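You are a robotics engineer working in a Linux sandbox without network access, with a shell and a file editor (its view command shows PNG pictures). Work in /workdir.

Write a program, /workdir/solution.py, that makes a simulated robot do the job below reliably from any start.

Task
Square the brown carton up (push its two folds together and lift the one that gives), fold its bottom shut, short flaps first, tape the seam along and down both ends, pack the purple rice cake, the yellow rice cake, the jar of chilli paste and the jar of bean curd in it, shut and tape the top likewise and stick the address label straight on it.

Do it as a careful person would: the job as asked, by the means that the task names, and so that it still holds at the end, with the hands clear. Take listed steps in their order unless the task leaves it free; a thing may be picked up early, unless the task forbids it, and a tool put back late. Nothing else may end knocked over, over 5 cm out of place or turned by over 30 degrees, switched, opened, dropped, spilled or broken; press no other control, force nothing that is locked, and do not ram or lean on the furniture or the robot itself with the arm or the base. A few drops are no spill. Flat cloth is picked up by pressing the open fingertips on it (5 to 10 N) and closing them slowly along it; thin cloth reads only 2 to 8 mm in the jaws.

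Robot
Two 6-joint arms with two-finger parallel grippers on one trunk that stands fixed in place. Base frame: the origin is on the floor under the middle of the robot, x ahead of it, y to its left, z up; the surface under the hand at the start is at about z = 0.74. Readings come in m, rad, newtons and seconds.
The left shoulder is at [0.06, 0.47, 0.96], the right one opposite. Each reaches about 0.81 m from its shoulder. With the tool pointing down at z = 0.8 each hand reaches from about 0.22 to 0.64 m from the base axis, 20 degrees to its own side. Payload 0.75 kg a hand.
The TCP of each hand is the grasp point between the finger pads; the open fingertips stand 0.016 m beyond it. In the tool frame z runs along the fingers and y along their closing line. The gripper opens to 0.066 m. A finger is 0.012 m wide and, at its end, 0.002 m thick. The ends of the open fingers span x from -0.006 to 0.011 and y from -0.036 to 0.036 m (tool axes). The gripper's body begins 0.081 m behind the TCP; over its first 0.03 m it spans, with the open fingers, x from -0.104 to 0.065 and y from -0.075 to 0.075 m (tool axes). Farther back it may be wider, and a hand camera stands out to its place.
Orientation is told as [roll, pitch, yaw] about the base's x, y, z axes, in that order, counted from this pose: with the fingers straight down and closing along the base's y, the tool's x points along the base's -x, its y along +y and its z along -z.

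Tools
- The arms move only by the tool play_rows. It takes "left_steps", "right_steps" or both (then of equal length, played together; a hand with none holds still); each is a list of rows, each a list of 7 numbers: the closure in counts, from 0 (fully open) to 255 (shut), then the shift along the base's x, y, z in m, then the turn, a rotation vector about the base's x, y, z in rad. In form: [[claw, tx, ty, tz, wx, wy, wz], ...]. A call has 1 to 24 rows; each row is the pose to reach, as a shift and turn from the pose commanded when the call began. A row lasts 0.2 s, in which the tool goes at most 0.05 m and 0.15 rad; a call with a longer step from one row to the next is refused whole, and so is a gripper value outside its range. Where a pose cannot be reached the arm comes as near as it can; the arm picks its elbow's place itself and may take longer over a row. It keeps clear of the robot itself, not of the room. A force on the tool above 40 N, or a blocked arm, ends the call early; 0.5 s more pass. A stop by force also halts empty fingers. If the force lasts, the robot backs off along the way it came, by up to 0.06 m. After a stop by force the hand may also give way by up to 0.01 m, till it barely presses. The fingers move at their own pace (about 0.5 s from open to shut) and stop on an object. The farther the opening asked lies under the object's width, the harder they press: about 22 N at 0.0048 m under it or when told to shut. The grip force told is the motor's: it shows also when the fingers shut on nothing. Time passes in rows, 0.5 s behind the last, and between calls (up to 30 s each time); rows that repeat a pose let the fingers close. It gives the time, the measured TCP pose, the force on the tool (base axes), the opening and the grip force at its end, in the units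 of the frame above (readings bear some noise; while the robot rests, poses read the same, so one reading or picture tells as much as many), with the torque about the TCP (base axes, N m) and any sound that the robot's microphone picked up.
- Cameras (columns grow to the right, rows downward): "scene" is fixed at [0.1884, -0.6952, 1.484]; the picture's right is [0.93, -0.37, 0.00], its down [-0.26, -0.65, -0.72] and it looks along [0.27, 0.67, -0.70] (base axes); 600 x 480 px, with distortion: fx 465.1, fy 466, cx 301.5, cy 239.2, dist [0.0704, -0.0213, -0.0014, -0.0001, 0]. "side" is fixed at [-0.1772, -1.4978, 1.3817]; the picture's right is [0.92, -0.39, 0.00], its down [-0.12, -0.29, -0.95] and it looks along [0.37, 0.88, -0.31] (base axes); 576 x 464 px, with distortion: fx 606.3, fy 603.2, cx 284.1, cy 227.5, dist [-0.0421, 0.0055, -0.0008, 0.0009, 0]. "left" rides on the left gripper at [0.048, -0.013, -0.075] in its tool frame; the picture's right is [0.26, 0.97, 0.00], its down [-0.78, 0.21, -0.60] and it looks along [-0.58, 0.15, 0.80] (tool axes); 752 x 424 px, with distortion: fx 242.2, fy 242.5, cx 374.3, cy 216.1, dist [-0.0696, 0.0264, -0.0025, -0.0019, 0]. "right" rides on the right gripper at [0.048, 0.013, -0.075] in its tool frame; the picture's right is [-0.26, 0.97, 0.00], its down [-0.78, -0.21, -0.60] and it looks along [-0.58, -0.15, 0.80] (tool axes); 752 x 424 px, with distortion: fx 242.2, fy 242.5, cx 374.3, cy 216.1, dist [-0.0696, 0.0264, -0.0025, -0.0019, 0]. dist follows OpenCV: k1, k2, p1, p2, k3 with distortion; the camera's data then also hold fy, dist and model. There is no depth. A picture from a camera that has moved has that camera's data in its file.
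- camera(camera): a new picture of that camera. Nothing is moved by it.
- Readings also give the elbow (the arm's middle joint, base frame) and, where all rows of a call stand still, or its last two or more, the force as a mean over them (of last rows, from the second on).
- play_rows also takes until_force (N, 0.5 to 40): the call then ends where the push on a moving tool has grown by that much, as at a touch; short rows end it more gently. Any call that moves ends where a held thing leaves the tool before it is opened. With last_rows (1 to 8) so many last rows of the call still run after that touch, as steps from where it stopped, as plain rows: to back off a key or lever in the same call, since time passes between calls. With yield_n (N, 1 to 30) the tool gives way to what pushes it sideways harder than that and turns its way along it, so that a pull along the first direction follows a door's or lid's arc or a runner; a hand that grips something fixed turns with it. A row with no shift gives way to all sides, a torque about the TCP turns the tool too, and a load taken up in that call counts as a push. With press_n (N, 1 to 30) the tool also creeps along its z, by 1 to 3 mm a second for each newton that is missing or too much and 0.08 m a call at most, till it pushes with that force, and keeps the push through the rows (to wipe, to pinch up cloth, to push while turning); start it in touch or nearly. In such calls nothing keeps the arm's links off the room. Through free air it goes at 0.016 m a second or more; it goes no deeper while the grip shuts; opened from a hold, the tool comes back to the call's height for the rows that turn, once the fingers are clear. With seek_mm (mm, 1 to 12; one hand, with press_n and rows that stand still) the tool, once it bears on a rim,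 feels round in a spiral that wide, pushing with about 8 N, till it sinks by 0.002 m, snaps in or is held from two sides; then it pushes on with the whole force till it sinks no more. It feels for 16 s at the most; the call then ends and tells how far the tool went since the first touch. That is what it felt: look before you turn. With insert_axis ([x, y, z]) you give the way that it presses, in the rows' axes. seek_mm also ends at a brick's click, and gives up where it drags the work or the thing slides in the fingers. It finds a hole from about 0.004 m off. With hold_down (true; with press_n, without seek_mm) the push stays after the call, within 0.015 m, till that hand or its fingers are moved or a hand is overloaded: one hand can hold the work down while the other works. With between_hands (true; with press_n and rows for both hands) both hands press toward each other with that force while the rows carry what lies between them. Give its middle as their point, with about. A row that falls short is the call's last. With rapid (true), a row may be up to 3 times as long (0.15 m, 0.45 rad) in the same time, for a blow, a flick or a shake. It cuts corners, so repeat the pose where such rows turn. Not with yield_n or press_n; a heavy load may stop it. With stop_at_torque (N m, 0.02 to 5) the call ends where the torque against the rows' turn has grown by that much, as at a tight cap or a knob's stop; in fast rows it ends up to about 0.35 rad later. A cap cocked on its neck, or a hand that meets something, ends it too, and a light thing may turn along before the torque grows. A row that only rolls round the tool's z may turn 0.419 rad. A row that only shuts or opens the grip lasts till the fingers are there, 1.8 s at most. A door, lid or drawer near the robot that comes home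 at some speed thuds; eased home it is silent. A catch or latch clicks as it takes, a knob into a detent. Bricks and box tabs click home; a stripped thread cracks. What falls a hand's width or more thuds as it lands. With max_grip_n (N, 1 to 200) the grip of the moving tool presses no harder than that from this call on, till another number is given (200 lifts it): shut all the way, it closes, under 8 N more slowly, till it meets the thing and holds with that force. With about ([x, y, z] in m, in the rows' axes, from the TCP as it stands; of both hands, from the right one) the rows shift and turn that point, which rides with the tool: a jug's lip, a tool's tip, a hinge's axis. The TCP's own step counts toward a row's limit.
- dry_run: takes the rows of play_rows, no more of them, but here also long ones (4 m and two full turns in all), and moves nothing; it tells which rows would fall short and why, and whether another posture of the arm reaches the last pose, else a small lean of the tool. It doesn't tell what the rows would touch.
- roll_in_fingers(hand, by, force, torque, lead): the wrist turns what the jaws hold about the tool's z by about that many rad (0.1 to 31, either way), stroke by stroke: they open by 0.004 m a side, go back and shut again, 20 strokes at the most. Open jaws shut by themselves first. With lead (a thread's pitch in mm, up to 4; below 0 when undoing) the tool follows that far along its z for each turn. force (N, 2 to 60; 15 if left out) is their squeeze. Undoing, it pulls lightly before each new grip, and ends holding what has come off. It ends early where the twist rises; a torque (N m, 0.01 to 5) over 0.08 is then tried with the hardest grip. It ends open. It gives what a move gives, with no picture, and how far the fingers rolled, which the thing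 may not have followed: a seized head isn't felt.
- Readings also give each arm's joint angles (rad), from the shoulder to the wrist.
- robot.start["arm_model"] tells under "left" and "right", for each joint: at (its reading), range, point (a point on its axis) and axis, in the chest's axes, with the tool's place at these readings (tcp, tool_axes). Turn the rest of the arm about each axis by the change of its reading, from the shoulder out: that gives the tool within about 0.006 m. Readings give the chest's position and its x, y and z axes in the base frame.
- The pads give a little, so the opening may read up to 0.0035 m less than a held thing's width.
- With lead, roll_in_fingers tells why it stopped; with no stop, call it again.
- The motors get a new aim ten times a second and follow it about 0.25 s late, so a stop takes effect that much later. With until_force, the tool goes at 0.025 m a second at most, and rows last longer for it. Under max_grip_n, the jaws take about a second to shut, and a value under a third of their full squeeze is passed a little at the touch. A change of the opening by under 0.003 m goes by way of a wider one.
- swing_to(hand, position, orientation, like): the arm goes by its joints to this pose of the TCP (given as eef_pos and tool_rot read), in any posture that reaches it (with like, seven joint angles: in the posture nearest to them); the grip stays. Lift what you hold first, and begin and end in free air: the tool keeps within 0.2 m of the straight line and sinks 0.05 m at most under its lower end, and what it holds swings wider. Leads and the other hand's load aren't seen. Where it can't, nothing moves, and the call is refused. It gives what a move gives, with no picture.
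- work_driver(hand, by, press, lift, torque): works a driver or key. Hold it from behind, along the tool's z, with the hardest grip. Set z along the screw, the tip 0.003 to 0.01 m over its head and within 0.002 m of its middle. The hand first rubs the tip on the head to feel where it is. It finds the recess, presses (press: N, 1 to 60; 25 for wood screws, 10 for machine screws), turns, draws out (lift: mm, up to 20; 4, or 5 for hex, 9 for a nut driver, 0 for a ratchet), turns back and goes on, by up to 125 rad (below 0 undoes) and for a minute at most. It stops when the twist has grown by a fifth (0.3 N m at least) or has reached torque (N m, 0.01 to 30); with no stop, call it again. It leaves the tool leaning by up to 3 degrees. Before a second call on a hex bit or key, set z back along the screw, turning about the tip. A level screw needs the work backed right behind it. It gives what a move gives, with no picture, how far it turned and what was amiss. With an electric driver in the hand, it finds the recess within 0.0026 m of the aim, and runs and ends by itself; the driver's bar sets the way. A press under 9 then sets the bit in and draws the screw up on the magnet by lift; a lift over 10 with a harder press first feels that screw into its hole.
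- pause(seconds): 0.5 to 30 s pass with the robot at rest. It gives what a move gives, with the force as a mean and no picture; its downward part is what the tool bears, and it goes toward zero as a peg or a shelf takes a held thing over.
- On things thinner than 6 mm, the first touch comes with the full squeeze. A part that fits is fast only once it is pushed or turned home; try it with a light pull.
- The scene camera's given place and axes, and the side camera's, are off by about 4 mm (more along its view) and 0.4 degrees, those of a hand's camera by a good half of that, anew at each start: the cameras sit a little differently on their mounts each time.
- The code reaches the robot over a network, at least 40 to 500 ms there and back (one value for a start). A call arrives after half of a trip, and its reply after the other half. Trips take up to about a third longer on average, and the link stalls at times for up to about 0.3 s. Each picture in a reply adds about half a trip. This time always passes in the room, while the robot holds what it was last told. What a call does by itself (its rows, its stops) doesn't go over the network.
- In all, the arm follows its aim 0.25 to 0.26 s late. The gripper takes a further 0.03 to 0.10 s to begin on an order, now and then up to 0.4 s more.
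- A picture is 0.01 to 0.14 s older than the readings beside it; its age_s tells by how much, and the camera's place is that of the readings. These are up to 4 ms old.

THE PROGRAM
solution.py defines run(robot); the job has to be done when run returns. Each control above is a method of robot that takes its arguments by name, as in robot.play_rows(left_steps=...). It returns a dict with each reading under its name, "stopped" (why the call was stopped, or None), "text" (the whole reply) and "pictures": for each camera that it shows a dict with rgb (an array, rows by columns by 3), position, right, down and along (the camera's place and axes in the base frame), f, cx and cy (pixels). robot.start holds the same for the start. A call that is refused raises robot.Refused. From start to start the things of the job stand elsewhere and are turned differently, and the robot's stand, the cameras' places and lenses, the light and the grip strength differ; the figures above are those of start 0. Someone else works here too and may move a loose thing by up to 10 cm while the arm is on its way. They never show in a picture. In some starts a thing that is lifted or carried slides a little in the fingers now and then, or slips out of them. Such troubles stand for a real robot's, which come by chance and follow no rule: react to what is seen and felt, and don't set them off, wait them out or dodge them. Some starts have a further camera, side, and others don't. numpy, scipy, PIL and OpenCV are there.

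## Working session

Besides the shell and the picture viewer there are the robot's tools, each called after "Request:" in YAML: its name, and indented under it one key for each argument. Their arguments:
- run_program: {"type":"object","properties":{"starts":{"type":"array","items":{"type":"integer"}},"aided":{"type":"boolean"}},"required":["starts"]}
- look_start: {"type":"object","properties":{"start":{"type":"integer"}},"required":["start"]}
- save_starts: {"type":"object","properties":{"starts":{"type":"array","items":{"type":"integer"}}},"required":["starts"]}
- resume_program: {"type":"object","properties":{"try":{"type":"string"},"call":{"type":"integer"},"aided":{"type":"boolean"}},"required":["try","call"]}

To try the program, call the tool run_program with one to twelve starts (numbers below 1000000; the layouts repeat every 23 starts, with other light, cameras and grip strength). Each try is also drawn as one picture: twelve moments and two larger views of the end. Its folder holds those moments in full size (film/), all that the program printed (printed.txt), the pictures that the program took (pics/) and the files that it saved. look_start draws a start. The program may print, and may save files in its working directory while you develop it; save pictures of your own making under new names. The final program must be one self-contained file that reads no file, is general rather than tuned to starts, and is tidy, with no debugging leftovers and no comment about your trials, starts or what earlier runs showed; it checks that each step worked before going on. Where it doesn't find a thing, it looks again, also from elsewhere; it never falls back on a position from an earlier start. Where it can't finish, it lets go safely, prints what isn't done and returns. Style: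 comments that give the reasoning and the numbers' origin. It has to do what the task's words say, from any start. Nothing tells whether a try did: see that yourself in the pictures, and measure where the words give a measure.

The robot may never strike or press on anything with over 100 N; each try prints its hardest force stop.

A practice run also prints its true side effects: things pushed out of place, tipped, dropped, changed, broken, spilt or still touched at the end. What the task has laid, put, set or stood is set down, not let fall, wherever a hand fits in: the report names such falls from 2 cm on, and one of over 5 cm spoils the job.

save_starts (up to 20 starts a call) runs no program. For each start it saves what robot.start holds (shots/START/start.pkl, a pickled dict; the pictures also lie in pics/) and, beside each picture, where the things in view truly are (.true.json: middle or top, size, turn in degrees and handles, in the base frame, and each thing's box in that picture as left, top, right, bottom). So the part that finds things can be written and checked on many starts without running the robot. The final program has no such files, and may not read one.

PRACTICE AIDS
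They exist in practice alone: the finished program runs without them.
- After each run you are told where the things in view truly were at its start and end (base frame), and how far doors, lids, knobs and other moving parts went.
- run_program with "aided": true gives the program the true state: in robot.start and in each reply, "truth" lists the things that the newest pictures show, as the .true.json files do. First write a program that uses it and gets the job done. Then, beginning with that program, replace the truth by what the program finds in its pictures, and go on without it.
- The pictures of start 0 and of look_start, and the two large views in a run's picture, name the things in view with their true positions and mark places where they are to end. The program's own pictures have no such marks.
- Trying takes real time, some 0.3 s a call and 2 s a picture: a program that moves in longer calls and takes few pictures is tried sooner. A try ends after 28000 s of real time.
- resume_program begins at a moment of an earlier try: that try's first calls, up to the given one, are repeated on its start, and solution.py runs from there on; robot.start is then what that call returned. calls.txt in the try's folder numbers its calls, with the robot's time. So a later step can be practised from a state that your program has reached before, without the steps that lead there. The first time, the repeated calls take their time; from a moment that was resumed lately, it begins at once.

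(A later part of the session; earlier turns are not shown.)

```bash
cd /workdir && cat src/tape.py
```

```text
from pack import *

# ---------------------------------------------------------------- taping

# The fingers take the gun's handle here, leaning toward the roller; once lifted it droops between the
# pads until the handle's end rests against the hand.
GRIP_ON_GUN, PICK_LEANS, HELD_LEAN = vec(-0.05, HANDLE[1], 0), (34, 42), 54


def way_up_from(w, place):
    """Way points from the grasp on the lying gun upward, 0.02 m apart.

    The hand leans further as it rises, which keeps its wrist bent and the drooping gun level.
    The forearm cannot quite make half a turn, so the hand may have to stand a little askew."""
    first = np.interp(place.centre[0], [0.43, 0.52], PICK_LEANS)
    for askew in sorted(range(-21, 22, 3), key=abs):
        ways = [Way(place.at(GRIP_ON_GUN[0] + 4 * up ** 2, GRIP_ON_GUN[1], GUN_HEIGHT + up),
                    turn(Z, askew) @ place.axes @ frame(lean(X, first + 200 * up), X)) for up in np.arange(6) * 0.02]
        postures = w.right.postures(ways, 0.13)
        if len(postures) == len(ways) and postures[:, 3].min() > 0:
            return ways
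    raise Failed("the gun lies out of reach")


def way_round(w, lifted):
    """From the lifted gun on: its nose sinks until the fingers point down, then it is swung round low beside the carton.

    So its weight always keeps the handle against the hand and never pries the fingers apart."""
    pivot = vec(0.42, np.clip(w.carton.place.centre[1] - 0.335, -0.45, -0.39), 0.96)
    return [Way(lifted.p + (pivot - lifted.p) * t, turn(Z, yaw) @ frame(lean(X, tilt), X))
            for t, yaw, tilt in ((0.4, 40, 48), (0.8, 45, 25), (1, 60, 0), (1, 130, 0), (1, 200, 0))]


def first_possible(w, paths):
    """The first of these paths at the gun that the right hand can follow without touching anything else."""
    for ways in paths:
        ways = [w.right.eased(way) for way in ways]
        postures = w.right.postures(ways, 0.03)
        if len(postures) == len(ways) and min(w.room.clearances(w.right, q, 0.05, [w.gun.name]).min() for q in postures) > 0:
            return ways
    raise Failed("the gun lies out of reach")


def tip_gun_over(w):
    """A gun that stands on its edge falls onto its plate when the top of its roll is pushed that way."""
    gun = w.gun
    toward = gun.place.v * np.sign(gun.shape.roll)
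    top = gun.shape.point(gun.place, ROLL) + Z * 0.03
    ways = first_possible(w, ([Way(top + toward * along + Z * up, frame(lean(toward, tilt), turn(Z, yaw) @ -X), FINGERTIP, gap=0.0)
                               for along, up in ((-0.06, 0.06), (-0.06, 0), (0.045, 0), (0.045, 0.06))]
                              for tilt, yaw in itertools.product((10, -10, 30), (0, 60, -60))))
    w.travel({w.right: ways[0]})
    w.move({w.right: ways[1:]}, step=0.012)
    gun.shape = gun_shape


def lay_gun_at_its_place(w):
    """Lifted by the end of its handle in a light grip, the gun hangs; from there it is laid down on its plate."""
    gun, right, goal = w.gun, w.right, w.plan.gun
    # -1 if it lies on its hub: it then goes end over end.
    face = cos_sin(gun.shape.roll)[0]

    def raised(place, angle, tilt, face=1.0):
        """The gun turns about its nose, 0.15 m ahead of its middle and 0.285 m from the fingers."""
        c, s = cos_sin(angle)
        return Way(place.at(0.15 - 0.285 * c + GUN_HEIGHT * s, HANDLE[1] * face, 0.285 * s + GUN_HEIGHT * c),
                   place.axes @ frame(lean(X, tilt), -X * face))

    def lifting(place):
        return first_possible(w, ([Way(way.p, turn(Z, askew) @ way.R) for angle in range(0, 91, 15)
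                                   for way in [raised(place, angle, tilt * (1 - angle / 90), face)]]
                                  for askew, tilt in itertools.product((0, 12, -12), (0, 20, -20, 35, -35))))

    shape, seen = gun.shape, gun.place
    w.travel({right: lifting(seen)[0].moved(Z * 0.1, gap=0.06)})
    if not w.find(gun, [w.view("right", right)], 0.03, right) or gun.shape is not shape or not gun.place.near(seen, 0.03, 15):
        gun.shape, gun.place = shape, seen
    up = lifting(gun.place)
    w.go({right: up[0].moved(Z * 0.05)}, within=0.003)
    w.move({right: up[0]}, step=0.012)
    w.move({right: up[0].moved(gap=0.0)}, hold=4, max_grip_n=12)
    if right.width > 0.012:
        right.carry(gun, 3.0, np.zeros(3), box(Z * 0.19, np.eye(3), (0.06, 0.12, 0.19)))
        w.room.drop(gun.name)
        w.move({right: up + [up[-1].moved(Z * 0.03)]}, step=0.02)
        # It is laid down where the arm reaches high enough, and then pushed along.
        start = goal.moved(u=0.46 - goal.centre[0])
        down = [raised(start, angle, angle / 3) for angle in range(90, -1, -15)]
        w.travel({right: down[0].moved(Z * 0.03)}, pace=0.6)
        w.move({right: down + [raised(max(start, goal, key=lambda place: place.centre[0]), 0, 0)]}, step=0.02)
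        right.empty()
        gun.shape = gun_shape
        w.note(gun, goal)
    w.grip(right, 0.06, max_grip_n=200)
    w.go({right: right.goal.moved(Z * 0.08)})


def right_the_gun(w):
    """A gun that has slipped from the fingers may lie anywhere and on any side."""
    gun, goal = w.gun, w.plan.gun
    for _ in range(6):
        w.find_again(gun, w.right)
        if gun.shape is gun_shape and gun.place.near(goal, 0.05, 180) and abs(wrap(goal.yaw - gun.place.yaw)) < 12:
            gun.fell = False
            return
        if abs(gun.shape.roll) == 90:
            tip_gun_over(w)
        else:
            lay_gun_at_its_place(w)
    raise Failed("the gun could not be laid at its place")


def take_gun(w):
    gun, right = w.gun, w.right
    if gun.fell:
        right_the_gun(w)
    for _ in range(6):
        planned = gun.place
        ways = way_up_from(w, planned)
        w.travel({right: ways[4].moved(gap=0.06)})
        if not w.find(gun, [w.view("right", right)], 0.15, right):
            w.find_again(gun, right)
        if not gun.place.near(planned, 0.015, 6):
            continue
        w.go({right: way_up_from(w, gun.place)[2].moved(Z * 0.01)}, within=0.002)
        if not w.find(gun, [w.view("right", right)], 0.03, right):
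            continue
        ways = way_up_from(w, gun.place)
        w.go({right: ways[2]}, within=0.002)
        if w.move({right: ways[1]}, step=0.01) and right.behind()[2] > -0.008 and w.move({right: ways[0]}, step=0.01):
            w.move({right: ways[0].moved(gap=0.0)}, hold=4, max_grip_n=10)
            if 0.017 < right.width < 0.027:
                # It goes back to where it was first taken from, as this hand's readings tell that.
                w.plan.gun = w.plan.gun or gun.place
                in_hand = frame(lean(X, HELD_LEAN), X)
                points = np.vstack([part[::5] for part in GUN[1:]])
                right.carry(gun, 4.5, (vec(0.035, -0.01, 0) - GRIP_ON_GUN) @ in_hand, (points - GRIP_ON_GUN) @ in_hand)
                w.room.drop(gun.name)
                w.go({right: ways[1:4]}, step=0.012)
                w.grip(right, 0.0, max_grip_n=200)
                w.go({right: ways[4:]}, step=0.015)
                w.go({right: way_round(w, ways[-1])}, swing=0.13)
                return
            w.grip(right, 0.06)
        w.go({right: ways[2:]})
    raise Failed("the gun could not be gripped")


def put_gun_back(w):
    """Its drooping nose meets the table first, which turns it level again."""
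    right, ways = w.right, way_up_from(w, w.plan.gun)
    back = way_round(w, ways[-1])[::-1]
    w.travel({right: back[0]}, pace=0.7)
    w.go({right: back[1:] + ways[-1:]}, swing=0.13)
    w.move({right: ways[::-1]}, step=0.01)
    right.empty()
    w.grip(right, 0.06)
    w.note(w.gun, w.plan.gun)
    w.go({right: ways[1:5]})


class Stroke:
    """The gun's way along the seam toward the robot, told as that of its roller.

    x counts from the carton's middle along the stroke, z from its top; `lean` is how far the handle leads."""

    def __init__(self, carton):
        self.carton, self.aside, self.yaw = carton, 0.0, 0.0
        self.in_hand = frame(lean(X, HELD_LEAN), X)
        self.roller = (ROLLER - GRIP_ON_GUN) @ self.in_hand

    def way(self, x, z, lean, push=0.0, down=0.0):
        c, s = cos_sin(lean)
        u = self.carton.place.u
        nose, blade = u * s - Z * c, Z * s + u * c
        # It stands a little askew, so that each push keeps its handle against the hand; the other way it would pivot between the pads.
        R = turn(Z, self.yaw) @ turn(u, 1.5) @ np.column_stack([nose, blade, np.cross(nose, blade)]) @ self.in_hand
        force = -u * push - Z * down
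        # The pads give, so the gun turns back under the push, by a radian for 18 N m.
        axle = self.in_hand[2]
        give = axle * (np.cross(self.roller, -force @ R) @ axle) / 18
        # The wrist gives too, by some 0.005 m to the right.
        return Way(self.carton.at(-x, 0.005 + self.aside, z), R, rot(give) @ self.roller, force)

    def align(self, w, rolling=False):
        """Measure where the roller truly is against the carton; returns by how much it was off.

        While it rolls on the top, its height is known."""
        right, views, behind = w.right, w.look(w.left), (GREEN, LIGHT, CREAM)
        roller, axes, seam = right.point(right.goal.point), right.R @ self.in_hand.T, self.carton.place.axes
        if rolling:
            roller[2] = self.carton.at(z=ROLLER_RADIUS + 0.001)[2]

        def gun(_, *error):
            return [roller + seam @ error[:3] + (points - ROLLER) @ (rot(seam @ error[3:]) @ axes).T for points in GUN[:4]]

        error = w.fit_on_carton(views, gun, (0.015, 0.02, 0.002 if rolling else 0.015) + (0.06,) * 3,
                                lambda parts, box: outlines_of(views, parts, (RED, ORANGE), box, behind=behind, slack=0.04), behind, views[1:])
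        if error is None:
            raise Failed("the gun does not show")
        shift = error[:3] * (1, 1, not rolling)
        self.roller = self.roller + seam @ shift @ right.R
        self.in_hand = self.in_hand @ rot(-error[3] * seam[:, 0] @ right.R)
        return np.linalg.norm(shift * (0.5, 1, 1))


def gap_between_flaps(view, carton):
    """How far to the side the gap between the raised long flaps lies; 0 if it does not show.

    Their cut edges show the corrugation, so they are two lines of high contrast some 0.035 m apart."""
    best = (0.05, 0.0)
    for slant in np.linspace(-0.09, 0.09, 13):
        lines, _ = contrast_along(view, carton.place, carton.rim + FLAP * cos_sin(np.mean(carton.long))[0], 0.06, slant)
        for width in range(24, 50):
            pairs = np.minimum(lines[:-width], lines[width:])
            best = max(best, (pairs.max(), (pairs.argmax() + width / 2) * 0.001 - 0.06))
    return best[1]


def draw_tape(w):
    """One strip up the far wall, along the seam and down the near wall, while the left hand holds the carton.

    The tape sticks where the roller bears with some 4 N within 0.015 m of the seam; the joints' friction takes a part of
    each push. On the walls no camera sees the roller, so it goes over them more than once, a little to either side."""
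    carton, (left, right) = w.carton, w.arms
    stroke = Stroke(carton)
    way, u, v = stroke.way, carton.place.u, carton.place.v
    wall, top = LENGTH / 2 + BOARD / 2 + ROLLER_RADIUS, ROLLER_RADIUS + 0.002

    def on_both_flaps(aside, height):
        return Way(carton.at(-0.08, aside, height + 0.003), frame(lean(u, 42), -Z), HEEL, gap=FULL_OPENING)

    def behind_the_gun(aside, height):
        return Way(carton.at(0.02, aside, height + 0.003), frame(lean(unit(u * 0.6 - v), 38), Z), TOE, gap=FULL_OPENING)

    def holding(brace=0.0):
        """The left hand's push, with a part against that of the roller."""
        return u * brace - Z * 13

    def hold(way):
        """The last step goes down, so that the joints' friction adds to the push."""
        w.bear({left: way.moved(push=-Z * 9)}, 0.025)
        w.move({left: left.goal.moved(-Z * 0.002, push=holding())})

    def roll_on_wall(x, heights, lean, push):
        """Bear on an end wall at the first height and roll through the others. Returns where the wall is."""
        x += np.sign(push) * w.bear({right: way(x, heights[0], lean, push)}, 0.045)[right]
        w.move({right: [way(x, z, lean, push) for z in heights[1:]]}, step=0.005)
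        return x

    def lay_far_wall():
        """The gun leans far back, so that its plate clears the rim even where it gives in the fingers."""
        stroke.yaw = -5
        for stroke.aside, push, back, heights in ((-0.006, 8, -24, (-0.048, -0.003)), (0.006, 10, -28, (-0.024, -0.05, -0.003))):
            w.go({right: [way(-wall - 0.028, 0.035, -5), way(-wall - 0.028, -0.01, -10), way(-wall - 0.022, heights[0], back)]}, within=0.003)
            w.move({left: left.goal.moved(push=holding(push / 2))})
            far = roll_on_wall(-wall, heights, back, push)
            w.move({right: way(far, 0.018, -20, 6)}, step=0.007)
            w.move({right: way(far, 0.04, -10), left: left.goal.moved(push=holding())}, step=0.01)
        stroke.aside = stroke.yaw = 0.0

    def lay_top():
        """The gun stays upright over its roller, so that the push does not twist it in the fingers.

        The roller goes out to both edges from within, where it cannot catch on the rim."""
        for _ in range(3):
            w.go({right: way(-0.085, 0.035, 12)})
            level = top - w.bear({right: way(-0.085, top, 12, 0, 11)}, 0.03)[right]
            off = stroke.align(w, rolling=True)
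            w.go({right: right.goal.moved(Z * 0.012, push=Z * 0)})
            if off < 0.008:
                break
        w.go({right: way(-0.09, level + 0.01, 12)})
        w.move({right: [way(-0.09, level, 12, 0, 11), way(-0.128, level, 12, 0, 11), way(-0.128, level + 0.015, 12), way(-0.095, level + 0.01, 12)]}, step=0.008)
        w.move({right: [way(-0.095, level, 12, 0, 11), way(-0.065, level, 14, 1, 11)]}, step=0.008)
        w.go({left: [on_both_flaps(0, 0.03), on_both_flaps(0.15, 0.05)]})
        w.move({right: way(0.075, level, 18, 1, 11)}, step=0.01)
        w.travel({left: behind_the_gun(0.105, 0.05)})
        w.go({left: behind_the_gun(0.055, 0.02)})
        hold(behind_the_gun(0.055, 0))
        w.move({right: [way(0.124, level, 20, 1, 11), way(0.115, level + 0.018, 22)]}, step=0.008)

    def lay_near_wall():
        """The handle leads as far as the arms' plate allows, so that the roll clears the rim; tipping the
        gun back onto its blade cuts the tape. The left fingers hold in line with the push.

        Under the push the roller lies up to 0.025 m lower than it reads, so it rolls up until it is surely past the rim."""
        stroke.yaw = 5
        steep = next((angle for angle in (64, 61, 58, 55) if w.room.room_for(right, [way(wall, -0.05, angle).moved(gap=0.022)], ["carton"]) > 0), 52)
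        w.go({right: way(0.085, top + 0.025, steep)})
        rim = -w.bear({right: way(0.085, top, steep, 0, 6)}, 0.035)[right]
        w.move({right: [way(x, rim + z, steep) for x, z in ((0.085, top + 0.012), (wall + 0.022, top + 0.006), (wall + 0.022, -0.015))]}, step=0.012)
        w.go({left: [behind_the_gun(0.055, 0.02), behind_the_gun(0, 0.02)]})
        hold(behind_the_gun(0, 0))
        w.move({left: left.goal.moved(push=holding(-3))})
        near = wall
        for stroke.aside in (0.005, -0.008):
            w.move({right: way(near + 0.018, rim - 0.015, steep)}, step=0.012)
            near = roll_on_wall(near, rim + vec(-0.015, -0.048, 0.024), steep, -7)
            w.move({right: way(near + 0.018, rim + 0.025, steep)}, step=0.007)
        stroke.aside = 0.0
        w.move({right: way(near + 0.018, rim - 0.015, steep)}, step=0.012)
        w.move({right: [way(near, rim + z, steep, -8) for z in (-0.015, -0.05)]}, step=0.006)
        w.move({right: way(near, rim - 0.048, 31, -7)}, step=0.01)
        w.move({right: [way(near + 0.015, rim - 0.045, 30), way(near + 0.025, 0.05, 30)]}, step=0.01)

    # A finger has to land on each flap; the carton then centres itself under them.
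    w.travel({left: on_both_flaps(0, 0.09)})
    aside = gap_between_flaps(w.view("left", left), carton) if max(carton.long) < 70 else 0.0
    w.go({left: on_both_flaps(aside, 0.062)}, within=0.002)
    w.move({left: on_both_flaps(aside, 0.03).moved(push=-Z * 5)}, step=0.01)
    hold(on_both_flaps(aside, 0))
    w.expect(long=(90, 90))
    w.travel({right: way(-wall - 0.03, 0.035, 8)}, pace=0.7)
    for _ in range(3):
        w.go({right: way(-wall - 0.03, 0.035, 8)}, within=0.003)
        if stroke.align(w) < 0.012:
            break
    lay_far_wall()
    lay_top()
    lay_near_wall()
    w.go({right: way(0.1, 0.1, 25).moved(-v * 0.15), left: behind_the_gun(0.055, 0.08)})


def bare_spots(w):
    """The places (u, z) on the seam and down both ends where the pictures show card instead of tape."""
    carton = w.carton
    u, v = carton.place.u, carton.place.v
    views = w.stand_back(carton.at())
    w.see_carton(views, long=((90, 90), (52, 52)))
    if min(carton.long) < 70:
        raise Failed("the tape does not hold the flaps down")
    w.travel({w.left: w.gaze(w.left, carton.at(-LENGTH / 2), u - v * 0.6, 25, 0.17),
              w.right: w.gaze(w.right, carton.at(LENGTH / 2), v - u * 0.75, 30, 0.16)})
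    views += w.look(*w.arms)[1:]
    views = [Fit(carton.shape, carton.values, (0.001, 0.001) + (0.3,) * 6,
                 outlines_of([view], carton.shape(*carton.values), (BROWN, ORANGE), w.gun.shape(w.gun.place))).corrected(view)
             for view in views]
    spots = [(x, BOARD / 2, Z) for x in np.arange(-0.11, 0.111, 0.02)]
    spots += [(end * (LENGTH + BOARD) / 2, z, u * end) for end in (-1, 1) for z in (-0.012, -0.03, -0.046)]
    bare = []
    for x, z, normal in spots:
        # Tape is redder and less blue than the card on either side of it, where it does not glare.
        points, votes = vec(*[carton.at(x, y, z) for y in (-0.055, -0.045, 0.045, 0.055, -0.012, -0.007, 0.007, 0.012)]), 0.0
        for view in views:
            toward = view.position - points[-1]
            card = view.sample(view.shows(BROWN, ORANGE), points, False)
            if unit(toward) @ normal > 0.25 and card[:4].sum() >= 2 and card[4:].sum() >= 3:
                warmth = view.sample(view.shade, points) @ vec(1, -1)
                more = np.median(warmth[4:][card[4:]]) - np.median(warmth[:4][card[:4]])
                votes += (1.5 if more > 0.15 else -1 if abs(more) < 0.07 else 0) * (unit(toward) @ normal) / np.linalg.norm(toward)
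        if votes < 0:
            bare.append((x, z))
    return bare


def tape_shut(w):
    check_long_flaps(w)
    take_gun(w)
    draw_tape(w)
    try:
        put_gun_back(w)
    except Slipped:
        # The strip is laid by now, so the step need not be begun anew.
        with contextlib.suppress(Failed):
            right_the_gun(w)
    if bare_spots(w):
        raise Failed("the tape leaves a part of the seam bare")
```

```bash
cd /workdir && cat src/fold.py
```

```text
from square import *

# ---------------------------------------------------------------- folding flaps
# A crease springs back: held for some seconds at an angle, a flap comes to rest at 0.8 of it less 24 degrees.
# The long flaps pass only over short ones that lie level, so those are bent far into the carton.


def on_flap(carton, inward, angle, radius, R, point, force=0.0, gap=None, aside=0.0):
    """A tool point on the outside of the short flap that folds along `inward`."""
    c, s = cos_sin(angle)
    outside = Z * s - inward * c
    hinge = carton.at(0, aside, -0.005) - inward * LENGTH / 2
    return Way(hinge + (inward * s + Z * c) * radius + outside * 0.003, R, point, -outside * force, gap)


def on_short_flap(carton, inward, angle, force=0.0, flipped=False):
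    """Fingertips that follow a short flap down into the carton, bearing first with one corner, then the other."""
    side = 1 if flipped else -1
    corners = (0.008, -0.006) if flipped else (-0.006, 0.008)
    return on_flap(carton, inward, angle, 0.06, frame(lean(inward, np.interp(angle, [60, 150], [32, 3])), inward * side),
                   vec(np.interp(angle, [60, 120], corners), 0, 0.016), force, 0.01)


# The fingertips' way with a long flap: (inward from the wall, above the rim, push inward, push down).
LONG_FLAP_WAY = ((0, 0.066, 2, 0), (0.018, 0.064, 4, 1), (0.033, 0.058, 4, 1.5), (0.047, 0.048, 3, 2.5),
                 (0.058, 0.033, 2, 3.5), (0.064, 0.017, 1, 4), (0.066, 0, 0, 6))


def on_long_flap(carton, arm, inside, height, across=0.0, down=0.0):
    """Open fingers, well apart along the flap so that the carton does not turn.

    Each hand has that side up, and leans so far, as keeps its wrist's joints away from their ends."""
    inward = -carton.place.v * arm.side
    leans, corner = ((44, 35), HEEL) if arm.side > 0 else ((34, 28), TOE)
    return Way(carton.at(-0.035, 0, height + 0.002) + inward * (inside - WIDTH / 2 - 0.002),
               frame(lean(inward, np.interp(inside, [0.02, 0.06], leans)), Z * arm.side), corner, inward * across - Z * down, 0.06)


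def fold_long_flaps(w, *arms):
    """These hands fold the long flaps on their sides and keep them down."""
    carton = w.carton
    height, inside = ({arm: 0.062 * cos_sin(min(carton.long[int(arm is w.left)], 0))[k] for arm in arms} for k in (0, 1))
    w.travel({arm: on_long_flap(carton, arm, inside[arm] - 0.032, 0.085) for arm in arms})
    w.go({arm: on_long_flap(carton, arm, inside[arm] - 0.022, height[arm]) for arm in arms}, within=0.003)
    for stages in (LONG_FLAP_WAY[:2], LONG_FLAP_WAY[2:3], LONG_FLAP_WAY[3:4], LONG_FLAP_WAY[4:]):
        went = w.move({arm: [on_long_flap(carton, arm, *stage) for stage in stages] for arm in arms}, step=0.011)
        if not went or max(np.linalg.norm(arm.behind()) for arm in arms) > 0.024:
            raise Failed("a long flap jams on a short one")


def leave_long_flaps(w):
    w.robot.pause(seconds=7)
    w.go({arm: [on_long_flap(w.carton, arm, *stage[:2]) for stage in LONG_FLAP_WAY[-2:1:-1]]
          + [on_long_flap(w.carton, arm, -0.03, 0.08)] for arm in w.arms})
    w.expect(short=(90, 90), long=(50, 50))


def check_long_flaps(w):
    """The light carton can slide away from a flap that is pushed. That one is then folded again, with the other held down."""
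    carton = w.carton
    for _ in range(3):
        w.see_carton(long=((52, 52), (90, 90), (52, 0), (0, 52)))
        if min(carton.long) > 35:
            return
        for arm in w.arms if carton.long[0] < carton.long[1] else w.arms[::-1]:
            fold_long_flaps(w, arm)
        leave_long_flaps(w)
    raise Failed("a long flap stays up")


def drag_by_flap(w, goal, distance=0.015, degrees=5):
    """Bring the open carton this near to its place, by the long flap on its right."""
    carton, right = w.carton, w.right

    def pinch(place, up=0.0, gap=None):
        along = -lean(-place.v, carton.long[0])
        return Way(place.at(0.03, -WIDTH / 2, carton.rim) + along * (FLAP - 0.022 + up), frame(-along, place.u), gap=gap)

    for _ in range(3):
        start, end = carton.place, goal.moved(yaw=-right.twist)
        if start.near(goal, distance, degrees):
            return
        w.travel({right: pinch(start, 0.06, 0.04)})
        w.go({right: pinch(start)}, within=0.002)
        w.grip(right, 0.0)
        w.move({right: [pinch(start.toward(end, t)) for t in np.linspace(0, 1, 9)]}, step=0.02)
        w.grip(right, 0.04)
        w.go({right: pinch(end, 0.06)})
        w.expect(place=goal)
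        w.see_carton()
        # The flap lines up with the pads, so the carton shows by how much the hand is turned from its readings.
        right.twist = np.clip(right.twist + carton.place.yaw - goal.yaw, -7, 7)
    if not carton.place.near(goal, distance + 0.01, degrees + 3):
        raise Failed("the carton could not be brought to its place")


def spread_long_flaps(w):
    """Bend the long flaps outward, so that a hand's rail passes between them and the short flaps cannot catch on them.

    The hands push from within as each other's mirror image, the left with its fingers well apart;
    otherwise the light carton would turn or go out of square."""
    carton = w.carton
    drag_by_flap(w, w.plan.packing)
    u, v = carton.place.u, carton.place.v

    def inside(angle, force=0.0, up=0.0):
        """Without an angle each hand stands just within its flap."""
        return {arm: Way(carton.at(-0.04, arm.side * (WIDTH / 2 - 0.006), up - BOARD) + (Z * c + out * s) * 0.068,
                         frame(lean(unit(u / 2 - out), 9), turn(Z, roll) @ -out), FINGERTIP, (out * c - Z * s) * force, gap)
                for arm, roll, gap, flap in zip(w.arms, (0, -30), (0.06, 0.0), carton.long[::-1])
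                for out, (c, s) in [(v * arm.side, cos_sin(-10 - max(flap, -10) if angle is None else angle))]}

    w.travel(inside(None, 0, 0.055))
    w.go(inside(None, 0, 0.04), within=0.003)
    w.move([inside(None, 0, 0.008)] + [inside(angle, 2) for angle in (10, 25, 40, 60)], step=0.01, hold=10)
    w.go([inside(30, 0, 0.02), inside(30, 0, 0.05)])
    w.expect(long=(-25, -25))
    w.see_carton()


def start_short_flaps(w):
    """Fold both short flaps most of the way, each with the upper finger of an open hand.

    The light carton slides away from the stiffer crease until the other hand's lower finger stops it at the wall."""
    carton = w.carton

    def astride(tilt, out=0.0, force=0.0):
        return {arm: Way(carton.at(z=-0.016) - inward * (LENGTH / 2 + 0.004 + out), frame(lean(inward, tilt), -carton.place.v),
                         vec(0.002, arm.side * FULL_OPENING / 2, 0.016), inward * force, FULL_OPENING)
                for arm in w.arms for inward in [carton.place.u * arm.side]}

    w.travel(astride(55, 0.075))
    w.go(astride(55, 0.055), within=0.003)
    w.move([astride(55, 0.035, 1), astride(55, 0.015, 4), astride(53, 0, 4), astride(35, 0, 3), astride(18, 0, 2)], step=0.012, hold=8)
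    w.go([astride(50, 0.01), astride(55, 0.05)])


def bend_short_flaps(w):
    """Both hands bend the short flaps far into the empty carton. Returns whether they got there."""
    carton = w.carton

    def short_flaps(angle, force=0.0):
        return {arm: on_short_flap(carton, carton.place.u * arm.side, angle, force, flipped=True) for arm in w.arms}

    if min(carton.short) < 35:
        start_short_flaps(w)
    w.travel({arm: way.moved(Z * 0.03, gap=way.gap) for arm, way in short_flaps(-10).items()})
    w.go(short_flaps(-10), within=0.003)
    for angles in ((10, 30, 40, 50, 60, 70), (80, 90, 100, 110, 120), (130, 140), (150, 157)):
        w.go([short_flaps(angle, 3) for angle in angles], step=0.02)
        bent = max(np.linalg.norm(arm.behind()) for arm in w.arms) < 0.014
        if not bent:
            break
    w.robot.pause(seconds=7 if bent else 0.5)
    w.move([short_flaps(angle) for angle in range(angles[-1], min(angles[-1] - 1, 59), -10)], step=0.02)
    w.go({arm: arm.goal.moved(Z * 0.08) for arm in w.arms})
    return bent


def fold_bottom(w):
    for _ in range(4):
        w.see_carton()
        if max(w.carton.long) > -7:
            spread_long_flaps(w)
        drag_by_flap(w, w.plan.standing, 0.025, 10)
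        if bend_short_flaps(w):
            break
    else:
        raise Failed("the short flaps do not go down")
    w.expect(short=(90, 90))
    w.see_carton()
    drag_by_flap(w, w.plan.taping)
    fold_long_flaps(w, *w.arms)
    leave_long_flaps(w)


def fold_top(w):
    """The goods leave room to overbend only the near short flap; the right hand holds the far one down.

    It stands astride the right long flap, so its outer finger also keeps the carton from sliding."""
    carton, (left, right) = w.carton, w.arms
    w.see_carton()
    u = carton.place.u
    astride = turn(u, 20) @ frame(lean(-u, 40), -Z)

    def short_flaps(angle, force=0.0):
        """On its way down the outer finger keeps 0.015 m from the wall, and the hand's body outside the long flap's end."""
        finger = vec(np.interp(angle, [30, 70], [-0.006, 0.008]), -FULL_OPENING / 2, 0.016)
        radius = min(0.062, inside / cos_sin(max(angle, 1))[1])
        return {left: on_short_flap(carton, u, angle, force),
                right: on_flap(carton, -u, angle, radius, astride, finger, force * 0.062 / radius,
                               FULL_OPENING, np.interp(angle, [40, 90], [-0.062, -0.041]))}

    inside = 0.044
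    w.travel({arm: way.moved(Z * 0.04, gap=way.gap) for arm, way in short_flaps(-20).items()})
    w.go(short_flaps(-20), within=0.003)
    w.move([short_flaps(angle, 2) for angle in range(0, 41, 10)], step=0.02)
    for inside in (0.044, 0.034, 0.026):
        w.go([short_flaps(angle, 3) for angle in (50, 60, 70, 80, 90, 98, 106)], step=0.02)
        if right.behind()[2] > -0.018:
            break
        w.go([short_flaps(angle, 2) for angle in (70, 45)], step=0.02)
    else:
        raise Failed("the far short flap does not go down")
    w.move({right: right.goal.moved(carton.place.v * 0.011)}, step=0.005)
    # The cakes stop the near flap at about 146 degrees.
    w.move({left: [on_short_flap(carton, u, angle, 3) for angle in range(105, 156, 10)]}, step=0.02)
    w.robot.pause(seconds=10)
    w.move({left: [on_short_flap(carton, u, angle) for angle in range(135, 59, -15)]}, step=0.02)
    w.expect(short=(90, 90))
    fold_long_flaps(w, left)
    leaving = right.goal.moved(push=Z * 0)
    w.go({right: [leaving.moved(carton.place.axes @ offset) for offset in (vec(0.02, -0.02, 0.02), vec(0.07, -0.04, 0.06))]})
    w.expect(long=(carton.long[0], 90))
    fold_long_flaps(w, right)
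    leave_long_flaps(w)


def roll_over(w, start, on_end=False):
    """Clamp the carton between the open left fingers, which roll it over, and the right fingertips as a pivot.

    That takes half a turn; or a quarter, if it stands on its end."""
    left, right = w.arms
    # The clamp sits at the carton's centre of weight, this far from its bottom.
    depth = 0.085
    start, height = (start.moved(u=depth - UPSIDE_DOWN / 2), LENGTH / 2) if on_end else (start, UPSIDE_DOWN - depth)

    def clamp(t, force=9.0, out=0.0, up=0.0):
        (c, s), roll = ((1, 0), 25 - 90 * t) if on_end else (cos_sin(180 * t), -20 - 180 * t)
        place = start.toward(w.plan.packing, t)
        # Half-way, with the left hand level, the carton is swung to where that wrist is not stretched.
        v = place.moved(yaw=(-10 - place.yaw) * s).v
        at = place.at(z=np.interp(t, [0, 1], [height, depth]) + up)
        half = WIDTH / 2 + 0.002 + out
        return {left: Way(at + v * (half + 0.007 * abs(cos_sin(42 * c)[1])), turn(v, roll) @ frame(lean(-v, 90 - 42 * c), Z),
                          (0.002, 0, 0.016), -v * force, FULL_OPENING),
                right: Way(at - v * half, frame(lean(turn(Z, 20) @ v, 60), Z), (0.008, 0, 0.016), v * force, 0.0)}

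    w.travel(clamp(0, 0, 0.04, 0.1))
    w.go(clamp(0, 0, 0.015), within=0.002)
    w.move(clamp(0), step=0.005)
    w.expect(place=w.plan.packing, rim=UPRIGHT, short=(0, 0), long=(0, 0))
    w.move([clamp(t, up=0.045 + 0.07 * abs(cos_sin(180 * t)[1]) ** 0.5) for t in (0, 0.05, *np.arange(1, 11) / 10)], step=0.015)
    w.move(clamp(1, up=-0.002), step=0.008)
    w.go([clamp(1, 0, 0.02), clamp(1, 0, 0.04, 0.04)])


def turn_over(w):
    carton = w.carton
    if carton.rim == UPSIDE_DOWN:
        roll_over(w, carton.place)
    for _ in range(3):
        w.room.put("carton", carton.shape(*carton.values) + on_end_shape(carton.place))
        views = w.stand_back(carton.at(z=0.02))
        upright = w.best_fit(views, carton.shape, [carton.values], (0.02, 0.02, 5, 3, 8, 8, 8, 8))
        on_end = w.best_fit(views, lambda *values: on_end_shape(Place(*values)), [carton.place.values], (0.02, 0.02, 5))
        if on_end.agreement < upright.agreement + 0.03:
            break
        w.room.put("carton", on_end.parts)
        roll_over(w, Place(*on_end.values), on_end=True)
    w.see_carton(views)
    drag_by_flap(w, w.plan.packing)
```

```bash
cd /workdir && cat src/eyes.py
```

```text
from motion import *

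# ---------------------------------------------------------------- finding things

CELL = 0.004
GRID = np.stack(np.meshgrid(np.arange(0.05, 0.95, CELL), np.arange(-0.8, 0.7, CELL), TABLE, indexing="ij"), -1)[:, :, 0]


def oblong(length, width, u0=0.0, v0=0.0, hollow=None):
    """A region in a thing's own axes; with `hollow` only a rim of that width."""
    def region(u, v):
        depth = np.minimum(length / 2 - np.abs(u - u0), width / 2 - np.abs(v - v0))
        return (depth > 0) & (depth < (hollow or 1))
    return region


def ring(inner, outer, u0=0.0, v0=0.0):
    return lambda u, v: np.abs(np.hypot(u - u0, v - v0) - (inner + outer) / 2) <= (outer - inner) / 2


class Thing:
    """Something on the table: what it looks like and where it was last seen.

    Its patches (colours, height, region, weight) serve the search; its outline, in `colours`
    against what is `behind` it, serves the fit."""

    def __init__(self, name, shape, colours, patches, yaws=(0,), convex=True, behind=(GREEN,), face=None):
        self.name, self.shape, self.colours, self.patches, self.yaws = name, shape, colours, patches, yaws
        self.convex, self.behind, self.face = convex, behind, face or shape
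        self.place, self.fell = None, False

    def fall(self):
        self.fell = True

    def search(self, views, others=(), within=None):
        """The place at which the patches best match the pictures laid over the table, if any does.

        A pixel counts for a patch where it has the patch's colour, and against it where the table shows."""
        free = [~view.silhouette(others, 2) if others else True for view in views]
        maps = []
        for colours, height, _, _ in self.patches:
            votes = np.array([view.sample((view.shows(*colours) & clear) * 1 - (view.shows(GREEN) & (GREEN not in colours)),
                                          GRID + Z * height) for view, clear in zip(views, free)])
            voters = len(views) if GREEN in colours else np.maximum(np.abs(votes).sum(axis=0), 1)
            maps.append((votes.sum(axis=0) / voters).astype(np.float32))
        near = np.linalg.norm(GRID - self.place.centre, axis=2) < within if within else True
        steps = np.arange(-66, 67) * CELL
        offsets = np.stack(np.meshgrid(steps, steps, 0.0, indexing="ij"), -1)[:, :, 0]
        best, place = 0.0, None
        for yaw in self.yaws:
            u, v, _ = np.moveaxis(offsets @ turn(Z, yaw), -1, 0)
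            scores = []
            for evidence, (_, _, region, weight) in zip(maps, self.patches):
                kernel = region(u, v).astype(np.float32)
                scores.append(cv2.filter2D(evidence, -1, kernel / kernel.sum(), borderType=cv2.BORDER_CONSTANT) * weight)
            # The first patch has to be there: at least a quarter of it.
            score = np.where(near & (scores[0] > 0.25 * self.patches[0][3]), sum(scores), 0)
            if score.max() > best:
                best, place = score.max(), Place(*GRID.reshape(-1, 3)[score.argmax(), :2], yaw)
        return place

    def fit(self, views, starts, others=(), trusted=None):
        """The best of the fits that begin at these places."""
        fits = [Fit(lambda *values: self.face(Place(*values)), place.values, (0.02, 0.02, 15),
                    outlines_of(views, self.face(place), self.colours, others, self.convex, self.behind), trusted) for place in starts]
        return max(fits, key=lambda fit: fit.support * fit.agreement ** 2)


def outlines_of(views, parts, colours, others=(), convex=False, behind=(GREEN,), slack=0.015, least=25):
    """In each picture the border of the coloured pieces that lie mostly where the parts are expected."""
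    outlines = []
    for view in views:
        distance = np.linalg.norm(np.vstack(parts).mean(axis=0) - view.position)
        expected = view.silhouette(parts, slack * view.f / distance)
        mask = view.shows(*colours) & ~(view.silhouette(others, 2) if others else np.False_)
        # Closing joins across creases and gaps; opening takes off the fringes of other things.
        pieces = [piece for piece in blobs(grow(grow(grow(grow(mask, -1), 3), -4), 2), least)
                  if (piece & expected).sum() > 0.6 * piece.sum()]
        if pieces:
            mask = grow(np.any(pieces, axis=0), 1) & mask | np.any(pieces, axis=0)
            if convex:
                hull = cv2.convexHull(np.argwhere(mask)[:, ::-1].astype(np.int32))
                mask = cv2.fillConvexPoly(np.zeros(mask.shape, np.uint8), hull, 1) > 0
            outlines.append(view.outline(mask, behind))
    return outlines


def flap_ends_in(views, parts):
    """In each picture the cut edges on large pieces of card near where the ends of the carton's flaps are expected."""
    edges = []
    for view in views:
        distance = np.linalg.norm(np.vstack(parts).mean(axis=0) - view.position)
        card = np.any(blobs(grow(grow(grow(view.shows(BROWN, ORANGE), 2), -8), 6), 1500), axis=0)
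        within = card & view.silhouette([flap[1::2] for flap in parts[1:]], 0.04 * view.f / distance)
        if within.any():
            edges.append(view.cut_edges(within))
    return edges


def contrast_along(view, place, height, reach, slant):
    """The contrast on lines along a carton, 0.001 m apart and up to `reach` to either side; and the lines' points."""
    contrast = cv2.GaussianBlur(np.hypot(*np.gradient(view.light)), (0, 0), 1.5)
    u, v = np.meshgrid(np.linspace(-0.115, 0.035, 60), np.arange(-reach, reach + 0.0005, 0.001))
    points = place.centre + np.stack([u, v + slant * (u + 0.08), 0 * u + height], axis=-1) @ place.axes.T
    return np.median(view.sample(contrast, points), axis=1), points


def seam_in(view, aligned, place, height):
    """The line where the long flaps meet, as an outline; it is empty if the line doesn't stand out."""
    lines, points = max((contrast_along(aligned, place, height, 0.012, slant) for slant in np.linspace(-0.06, 0.06, 13)),
                        key=lambda found: found[0].max())
    pixels = aligned.project(points[lines.argmax()])[:None if lines.max() > 2.5 * np.median(lines) else 0]
    return view, pixels, np.ones(len(pixels), bool)


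def cake(name, colour):
    """A band of print runs round its middle, so the ends count most."""
    return Thing(name, cake_shape, (colour,), [((colour,), 0.022, oblong(0.112, 0.04), 0.5),
                                               ((colour,), 0.022, oblong(0.026, 0.036, 0.043), 0.5),
                                               ((colour,), 0.022, oblong(0.026, 0.036, -0.043), 0.5),
                                               ((GREEN,), 0.015, oblong(0.16, 0.09, hollow=0.012), 0.3)], range(-90, 90, 10))


class Tumbler(Thing):
    """A thing that may come to rest in other `poses` (shape, turn) when it falls from the fingers."""

    def fit(self, views, starts, others=(), trusted=None):
        """Where two poses fit alike, it lies as was thought."""
        fits = []
        for self.face, yaw in self.poses[:None if self.fell else 1]:
            fit = super().fit(views, [place.moved(yaw=yaw) for place in starts], others, trusted)
            fits.append((fit.agreement + 0.04 * (self.face is self.shape), self.face, fit))
        _, self.face, fit = max(fits, key=lambda entry: entry[0])
        self.shape = self.face
        return fit


class Jar(Tumbler):
    poses = [(jar_shape, 0)] + [(lying_jar_shape, yaw) for yaw in range(0, 180, 45)]

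    def __init__(self, name, colour):
        super().__init__(name, jar_shape, (colour,), [((colour,), JAR_HEIGHT, ring(0, 0.021), 1),
                                                      ((GREEN,), JAR_HEIGHT, ring(0.03, 0.04), 0.5)])

    def fall(self):
        """On its side it shows little of its lid, so its contents and its label count too."""
        self.fell, self.colours = True, (self.colours[0], BROWN, CREAM, ORANGE)
        self.patches = [(self.colours, 0.04, ring(0, 0.021), 1), ((GREEN,), 0.04, ring(0.04, 0.05), 0.5),
                        (self.colours[:1], 0.04, ring(0, 0.035), 1)]


class Gun(Tumbler):
    poses = [(shape, 0) for shape in GUN_POSES]

    def __init__(self):
        super().__init__("tape gun", gun_shape, (RED, ORANGE),
                         [((ORANGE,), 0.053, ring(0.04, 0.053, *ROLL[:2]), 1), ((RED,), 0.053, ring(0, 0.034, *ROLL[:2]), 1),
                          ((RED,), 0.04, oblong(0.125, 0.018, *HANDLE[:2]), 1)], range(-180, 180, 6), convex=False)

    def fall(self):
        """However it lies, its red handle shows, with some of the roll ahead of it."""
        self.fell = True
        self.patches = [((RED,), 0.035, oblong(0.11, 0.018, HANDLE[0]), 1), ((RED, ORANGE), 0.05, ring(0, 0.05, ROLL[0]), 1),
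                        ((ORANGE,), 0.05, oblong(0.1, 0.1, 0.08), 0.5), ((GREEN,), 0.03, oblong(0.13, 0.08, -0.115, hollow=0.015), 0.5)]


def things_of_the_job():
    """In the order of the search: what is found first hides its colours from the later ones."""
    return [
        Thing("flat carton", flat_shape, (BROWN,), [((BROWN,), 0.012, oblong(0.4, 0.27), 1),
                                                    ((GREEN,), 0.005, oblong(0.46, 0.33, hollow=0.02), 0.5)],
              range(-135, -44, 5)),
        Gun(),
        cake("purple rice cake", PURPLE), cake("yellow rice cake", YELLOW),
        Jar("jar of chilli paste", RED), Jar("jar of bean curd", YELLOW),
        Thing("leaflet", leaflet_shape, (), [((LIGHT,), 0.015, oblong(0.03, 0.39, 0.02), 1),
                                             ((GREEN,), 0, oblong(0.03, 0.41, -0.02), 1),
                                             ((CREAM, BROWN), 0.13, oblong(0.08, 0.39, 0.08), 3)], range(-40, 41, 4)),
        Thing("label feeder", feeder_shape, (LIGHT,), [((LIGHT,), FEEDER[2], oblong(0.108, 0.07), 1),
                                                       ((DARK,), FEEDER[2], oblong(0.115, 0.108, 0.026, hollow=0.014), 1),
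                                                       ((GREEN,), 0.04, oblong(0.23, 0.2, 0.015, hollow=0.02), 0.7)],
              range(-60, 61, 6), convex=False, behind=(GREEN, DARK), face=label_shape)]


class Carton:
    """The squared carton: its place, the height of its rim, the angles of its upper flaps and how far it is out of square."""

    def __init__(self, place, rim):
        self.place, self.rim, self.short, self.long, self.skew = place, rim, (0, 0), (0, 0), 0.0

    def shape(self, x, y, yaw, skew, *angles):
        place = Place(x, y, yaw)
        return [points + np.outer(place.local(points)[:, 1], place.u) * np.radians(skew)
                for points in carton_shape(place, self.rim, angles[:2], angles[2:])]

    @property
    def values(self):
        return vec(*self.place.values, self.skew, *self.short, *self.long)

    def at(self, u=0.0, v=0.0, z=0.0):
        """A point counted from the middle of the rim."""
        return self.place.at(u, v, self.rim + z)


class Worker(Robot):
    """The robot with its cameras and what it knows of the things."""

    def __init__(self, robot):
        super().__init__(robot)
        self.casts = {name: colour_cast(picture["rgb"]) for name, picture in robot.start["pictures"].items()}
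        self.scene_error = np.zeros(6)
        self.things = {thing.name: thing for thing in things_of_the_job()}
        self.flat, self.gun, *_, self.leaflet, self.feeder = self.things.values()
        self.goods = [thing for name, thing in self.things.items() if "cake" in name or "jar" in name]
        self.table = self.plan = self.tube = self.carton = None
        self.pinches = 0

    def view(self, name, arm=None):
        return View(self.robot.camera(camera=name)["pictures"][name], self.casts[name], arm)

    def look(self, *arms):
        """Pictures from the scene camera and from these hands."""
        return [self.view("scene").corrected(self.scene_error)] + [self.view(arm.name, arm) for arm in arms]

    def gaze(self, arm, target, toward, pitch, distance):
        """A way point from which the hand's camera has the target in the clear strip beside the fingers.

        The hand leans by `pitch` toward the level direction, or further if it has no room like that."""
        toward = unit(toward * vec(1, 1, 0))
        point = vec(0.048, -0.013 * arm.side, -0.075) + vec(-0.3, 0.12 * arm.side, 1) * (distance + 0.075)
        ways = [Way(target, frame(lean(toward, pitch + more), -toward), point, gap=FULL_OPENING) for more in (0, 7, -7, 14, 21, 28)]
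        return max(ways, key=lambda way: min(self.room.room_for(arm, [way]), 0.03))

    def alike(self, thing):
        """The parts of other things that could be mistaken for this one."""
        colours = set(thing.patches[0][0] + thing.colours) if thing.colours else {BROWN}
        parts = [part for other in self.things.values() if other is not thing and other.place
                 and colours & set(other.colours) for part in other.shape(other.place)]
        return parts + (self.carton.shape(*self.carton.values) if self.carton and BROWN in colours and thing in self.goods else [])

    def find(self, thing, views, within=None, trusted=None):
        """Search the pictures for the thing and fit its outline. Returns the fit, or None if it doesn't show."""
        others = self.alike(thing)
        starts = [thing.search(views, others, within)]
        # The yellow jar can pass for a cake's end; the true cake then is the next best match and has the longer outline.
        if starts[0] and thing.name == "yellow rice cake" and not within:
            starts.append(thing.search(views, others + thing.shape(starts[0])))
        # From close by, glare and print may mislead the search.
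        if trusted:
            starts.append(thing.place)
        starts = [place for place in starts if place]
        fit = starts and thing.fit(views, starts, others, trusted)
        # A small round outline fits much that is no jar, and a part of the gun fits several of its poses.
        enough = 0.82 if thing.shape is jar_shape else 0.75 if thing is self.gun and thing.fell else 0.5
        if not fit or fit.support < 25 or fit.agreement < enough:
            return None
        self.note(thing, Place(*fit.values))
        return fit

    def survey(self):
        """Look over the table, from further poses until everything has been found."""
        views = [View(self.robot.start["pictures"]["scene"], self.casts["scene"])]
        for count, (x, y, pitch, yaw) in enumerate(((0.27, 0.16, -3, -15), (0.33, 0.37, -3, -20), (0.42, 0.25, -12, 0),
                                                    (0.3, 0.15, 10, 30), (0.4, 0.45, 15, -45))):
            self.travel({arm: Way(vec(x, y * arm.side, 1.13), turn(Z, yaw * arm.side) @ turn(Y, -pitch) @ DOWN, gap=FULL_OPENING)
                         for arm in self.arms})
            views += [self.view(arm.name, arm) for arm in self.arms]
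            views += [self.view("scene")] if count % 2 else []
            fit = count and self.find(self.flat, views)
            if not fit:
                continue
            # The large carton shows how each camera is off, so the small things agree between the pictures.
            aligned = [fit.corrected(view) for view in views]
            self.scene_error = fit.errors.get("scene", self.scene_error)
            for thing in self.things.values():
                if thing is not self.flat:
                    self.note(thing, None)
            # The leaflet only has to be kept clear of, and may stand out of sight.
            self.note(self.leaflet, self.leaflet.search(aligned, self.alike(self.leaflet)))
            if all([self.find(thing, aligned) for thing in (self.gun, *self.goods, self.feeder)]):
                green = blobs(grow(np.any([view.sample(view.shows(GREEN), GRID, False) for view in aligned], axis=0), -2), 1000)
                self.table = ConvexHull(GRID[np.any(green, axis=0)][:, :2]).equations
                return
        raise Failed("not everything was found on the table")

    def on_table(self, points):
        """How far the outermost point lies within the table's edge."""
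        return -(points[:, :2] @ self.table[:, :2].T + self.table[:, 2]).max()

    def find_again(self, thing, arm):
        """Look for a thing that is not where it was: round its last place first, then over the whole table."""
        for x, y, within in ((*thing.place.centre[:2], 0.18), (0.4, 0.3 * arm.side, None), (0.55, 0.1 * arm.side, None),
                             (0.3, 0.05 * arm.side, None)):
            target = vec(np.clip(x, 0.3, 0.64), y, TABLE)
            self.travel({arm: self.gaze(arm, target, target - arm.shoulder, 5, 0.3)})
            if self.find(thing, self.look(arm), within):
                return
        raise Failed("the %s is nowhere to be seen" % thing.name)

    def stand_back(self, target):
        """Both hands go where their cameras see the target from either side; returns the pictures."""
        self.travel({arm: self.gaze(arm, target, X * 0.5 - Y * arm.side, 20, 0.27) for arm in self.arms})
        return self.look(*self.arms)

    def rest(self, *arms):
        self.travel({arm: Way(vec(0.3, 0.4 * arm.side, 1.08), DOWN, gap=FULL_OPENING) for arm in arms})

    def best_fit(self, views, shape, guesses, spread, flap_ends=False):
        """The best fit of a shape of the carton from these guesses; if none serves, from wherever card shows."""
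        gun = self.gun.shape(self.gun.place) if self.gun.place else ()

        def fit_from(start):
            parts = shape(*start)
            return Fit(shape, start, spread, outlines_of(views, parts, (BROWN, ORANGE), gun) + (flap_ends_in(views, parts) if flap_ends else []))

        # Wherever it has got to, it stands where no picture shows the table.
        votes = sum(view.sample(view.shows(BROWN) * 1 - view.shows(GREEN) * 2, GRID + Z * 0.06) for view in views)
        depth = cv2.GaussianBlur(np.maximum(votes, 0).astype(np.float32) ** 5, (0, 0), 0.06 / CELL)
        seen = GRID.reshape(-1, 3)[depth.argmax(), :2] - guesses[0][:2]
        fits = []
        for (dx, dy), turned in [((0, 0), 0)] + [(seen, turned) for turned in (0, 20, -20, 40, -40, 60, -60, 80, -80)]:
            fits += [fit_from(vec(x + dx, y + dy, yaw + turned, *rest)) for x, y, yaw, *rest in guesses]
            best = max(fits, key=lambda fit: fit.support * fit.agreement)
            if best.support > 60 and best.agreement > 0.72:
                break
        # A fit that has come far began with the wrong outlines, so it is done again from there.
        before = guesses[0]
        for _ in range(3):
            if not Place(*best.values[:3]).near(Place(*before[:3]), 0.015, 5):
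                before = best.values
                best = max(best, fit_from(vec(*before[:3], *guesses[0][3:])), fit_from(before), key=lambda fit: fit.support * fit.agreement)
        return best

    def fit_carton(self, *model):
        """The same for a shape that the carton is known to have."""
        fit = self.best_fit(*model)
        if fit.support < 40 or fit.agreement < 0.6:
            raise Failed("the carton does not look as it should")
        self.room.put("carton", fit.parts)
        return fit

    def expect(self, **changes):
        """Take note of what has been done to the carton."""
        vars(self.carton).update(changes)
        self.room.put("carton", self.carton.shape(*self.carton.values))

    def fit_on_carton(self, views, shape, spread, outline, behind=(GREEN,), seam_views=()):
        """Fit a thing together with the shut carton, whose outline and seam show how the cameras are off.

        shape(place, *values) gives the thing's parts for a place of the carton, and outline(parts, carton's parts)
        its outlines. Returns the values, or None if the thing doesn't show."""
        height = self.carton.rim + BOARD / 2

        def both(x, y, yaw, *values):
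            place = Place(x, y, yaw)
            return [place.box((LENGTH, WIDTH / 2, 0.001), v=WIDTH / 4, z=height - 0.001), *carton_shape(place, height), *shape(place, *values)]

        def chosen(outlines, which):
            return [(*outline[:3], lambda parts: parts[which]) for outline in outlines]

        guess, seams = vec(*self.carton.place.values, *np.zeros(len(spread))), []
        parts = both(*guess)
        for _ in range(2):
            carton = chosen(outlines_of(views, parts[1:2], (BROWN, ORANGE), parts[2:], behind=behind), slice(1, 2))
            thing = chosen(outline(parts[2:], parts[1:2]), slice(2, None))
            fit = Fit(both, guess, (0.008, 0.008, 3, *spread), thing + carton + seams)
            parts, place = fit.parts, Place(*fit.values[:3])
            seams = chosen([seam_in(view, fit.corrected(view), place, height) for view in seam_views], slice(1))
        if fit.support < 120 or fit.agreeing[:sum(len(outline[1]) for outline in thing)].sum() < 40:
            return None
        self.expect(place=place)
        return fit.values[3:]

    def see_carton(self, views=None, long=()):
        """Measure the carton's place and flaps; without pictures given, from poses that suit.

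        `long` lists pairs of angles at which the long flaps may stand, if that is in doubt."""
        carton = self.carton
        if views is None:
            views = self.stand_back(carton.at(z=-0.02))
        if long:
            fit = self.fit_carton(views, carton.shape, [(*carton.values[:6], *angles) for angles in long], (0.02, 0.02, 5, 3) + (0.1,) * 4)
            carton.place, carton.long = Place(*fit.values[:3]), fit.values[6:]
        # Flaps that lie level hardly show in the outline, so they are left as they are.
        fit = self.fit_carton(views, carton.shape, [carton.values], (0.02, 0.02, 5, 3, *np.where(carton.values[4:] > 80, 0.1, 8)), min(carton.long) < 80)
        carton.place, carton.skew, carton.short, carton.long = Place(*fit.values[:3]), fit.values[3], fit.values[4:6], fit.values[6:]
```

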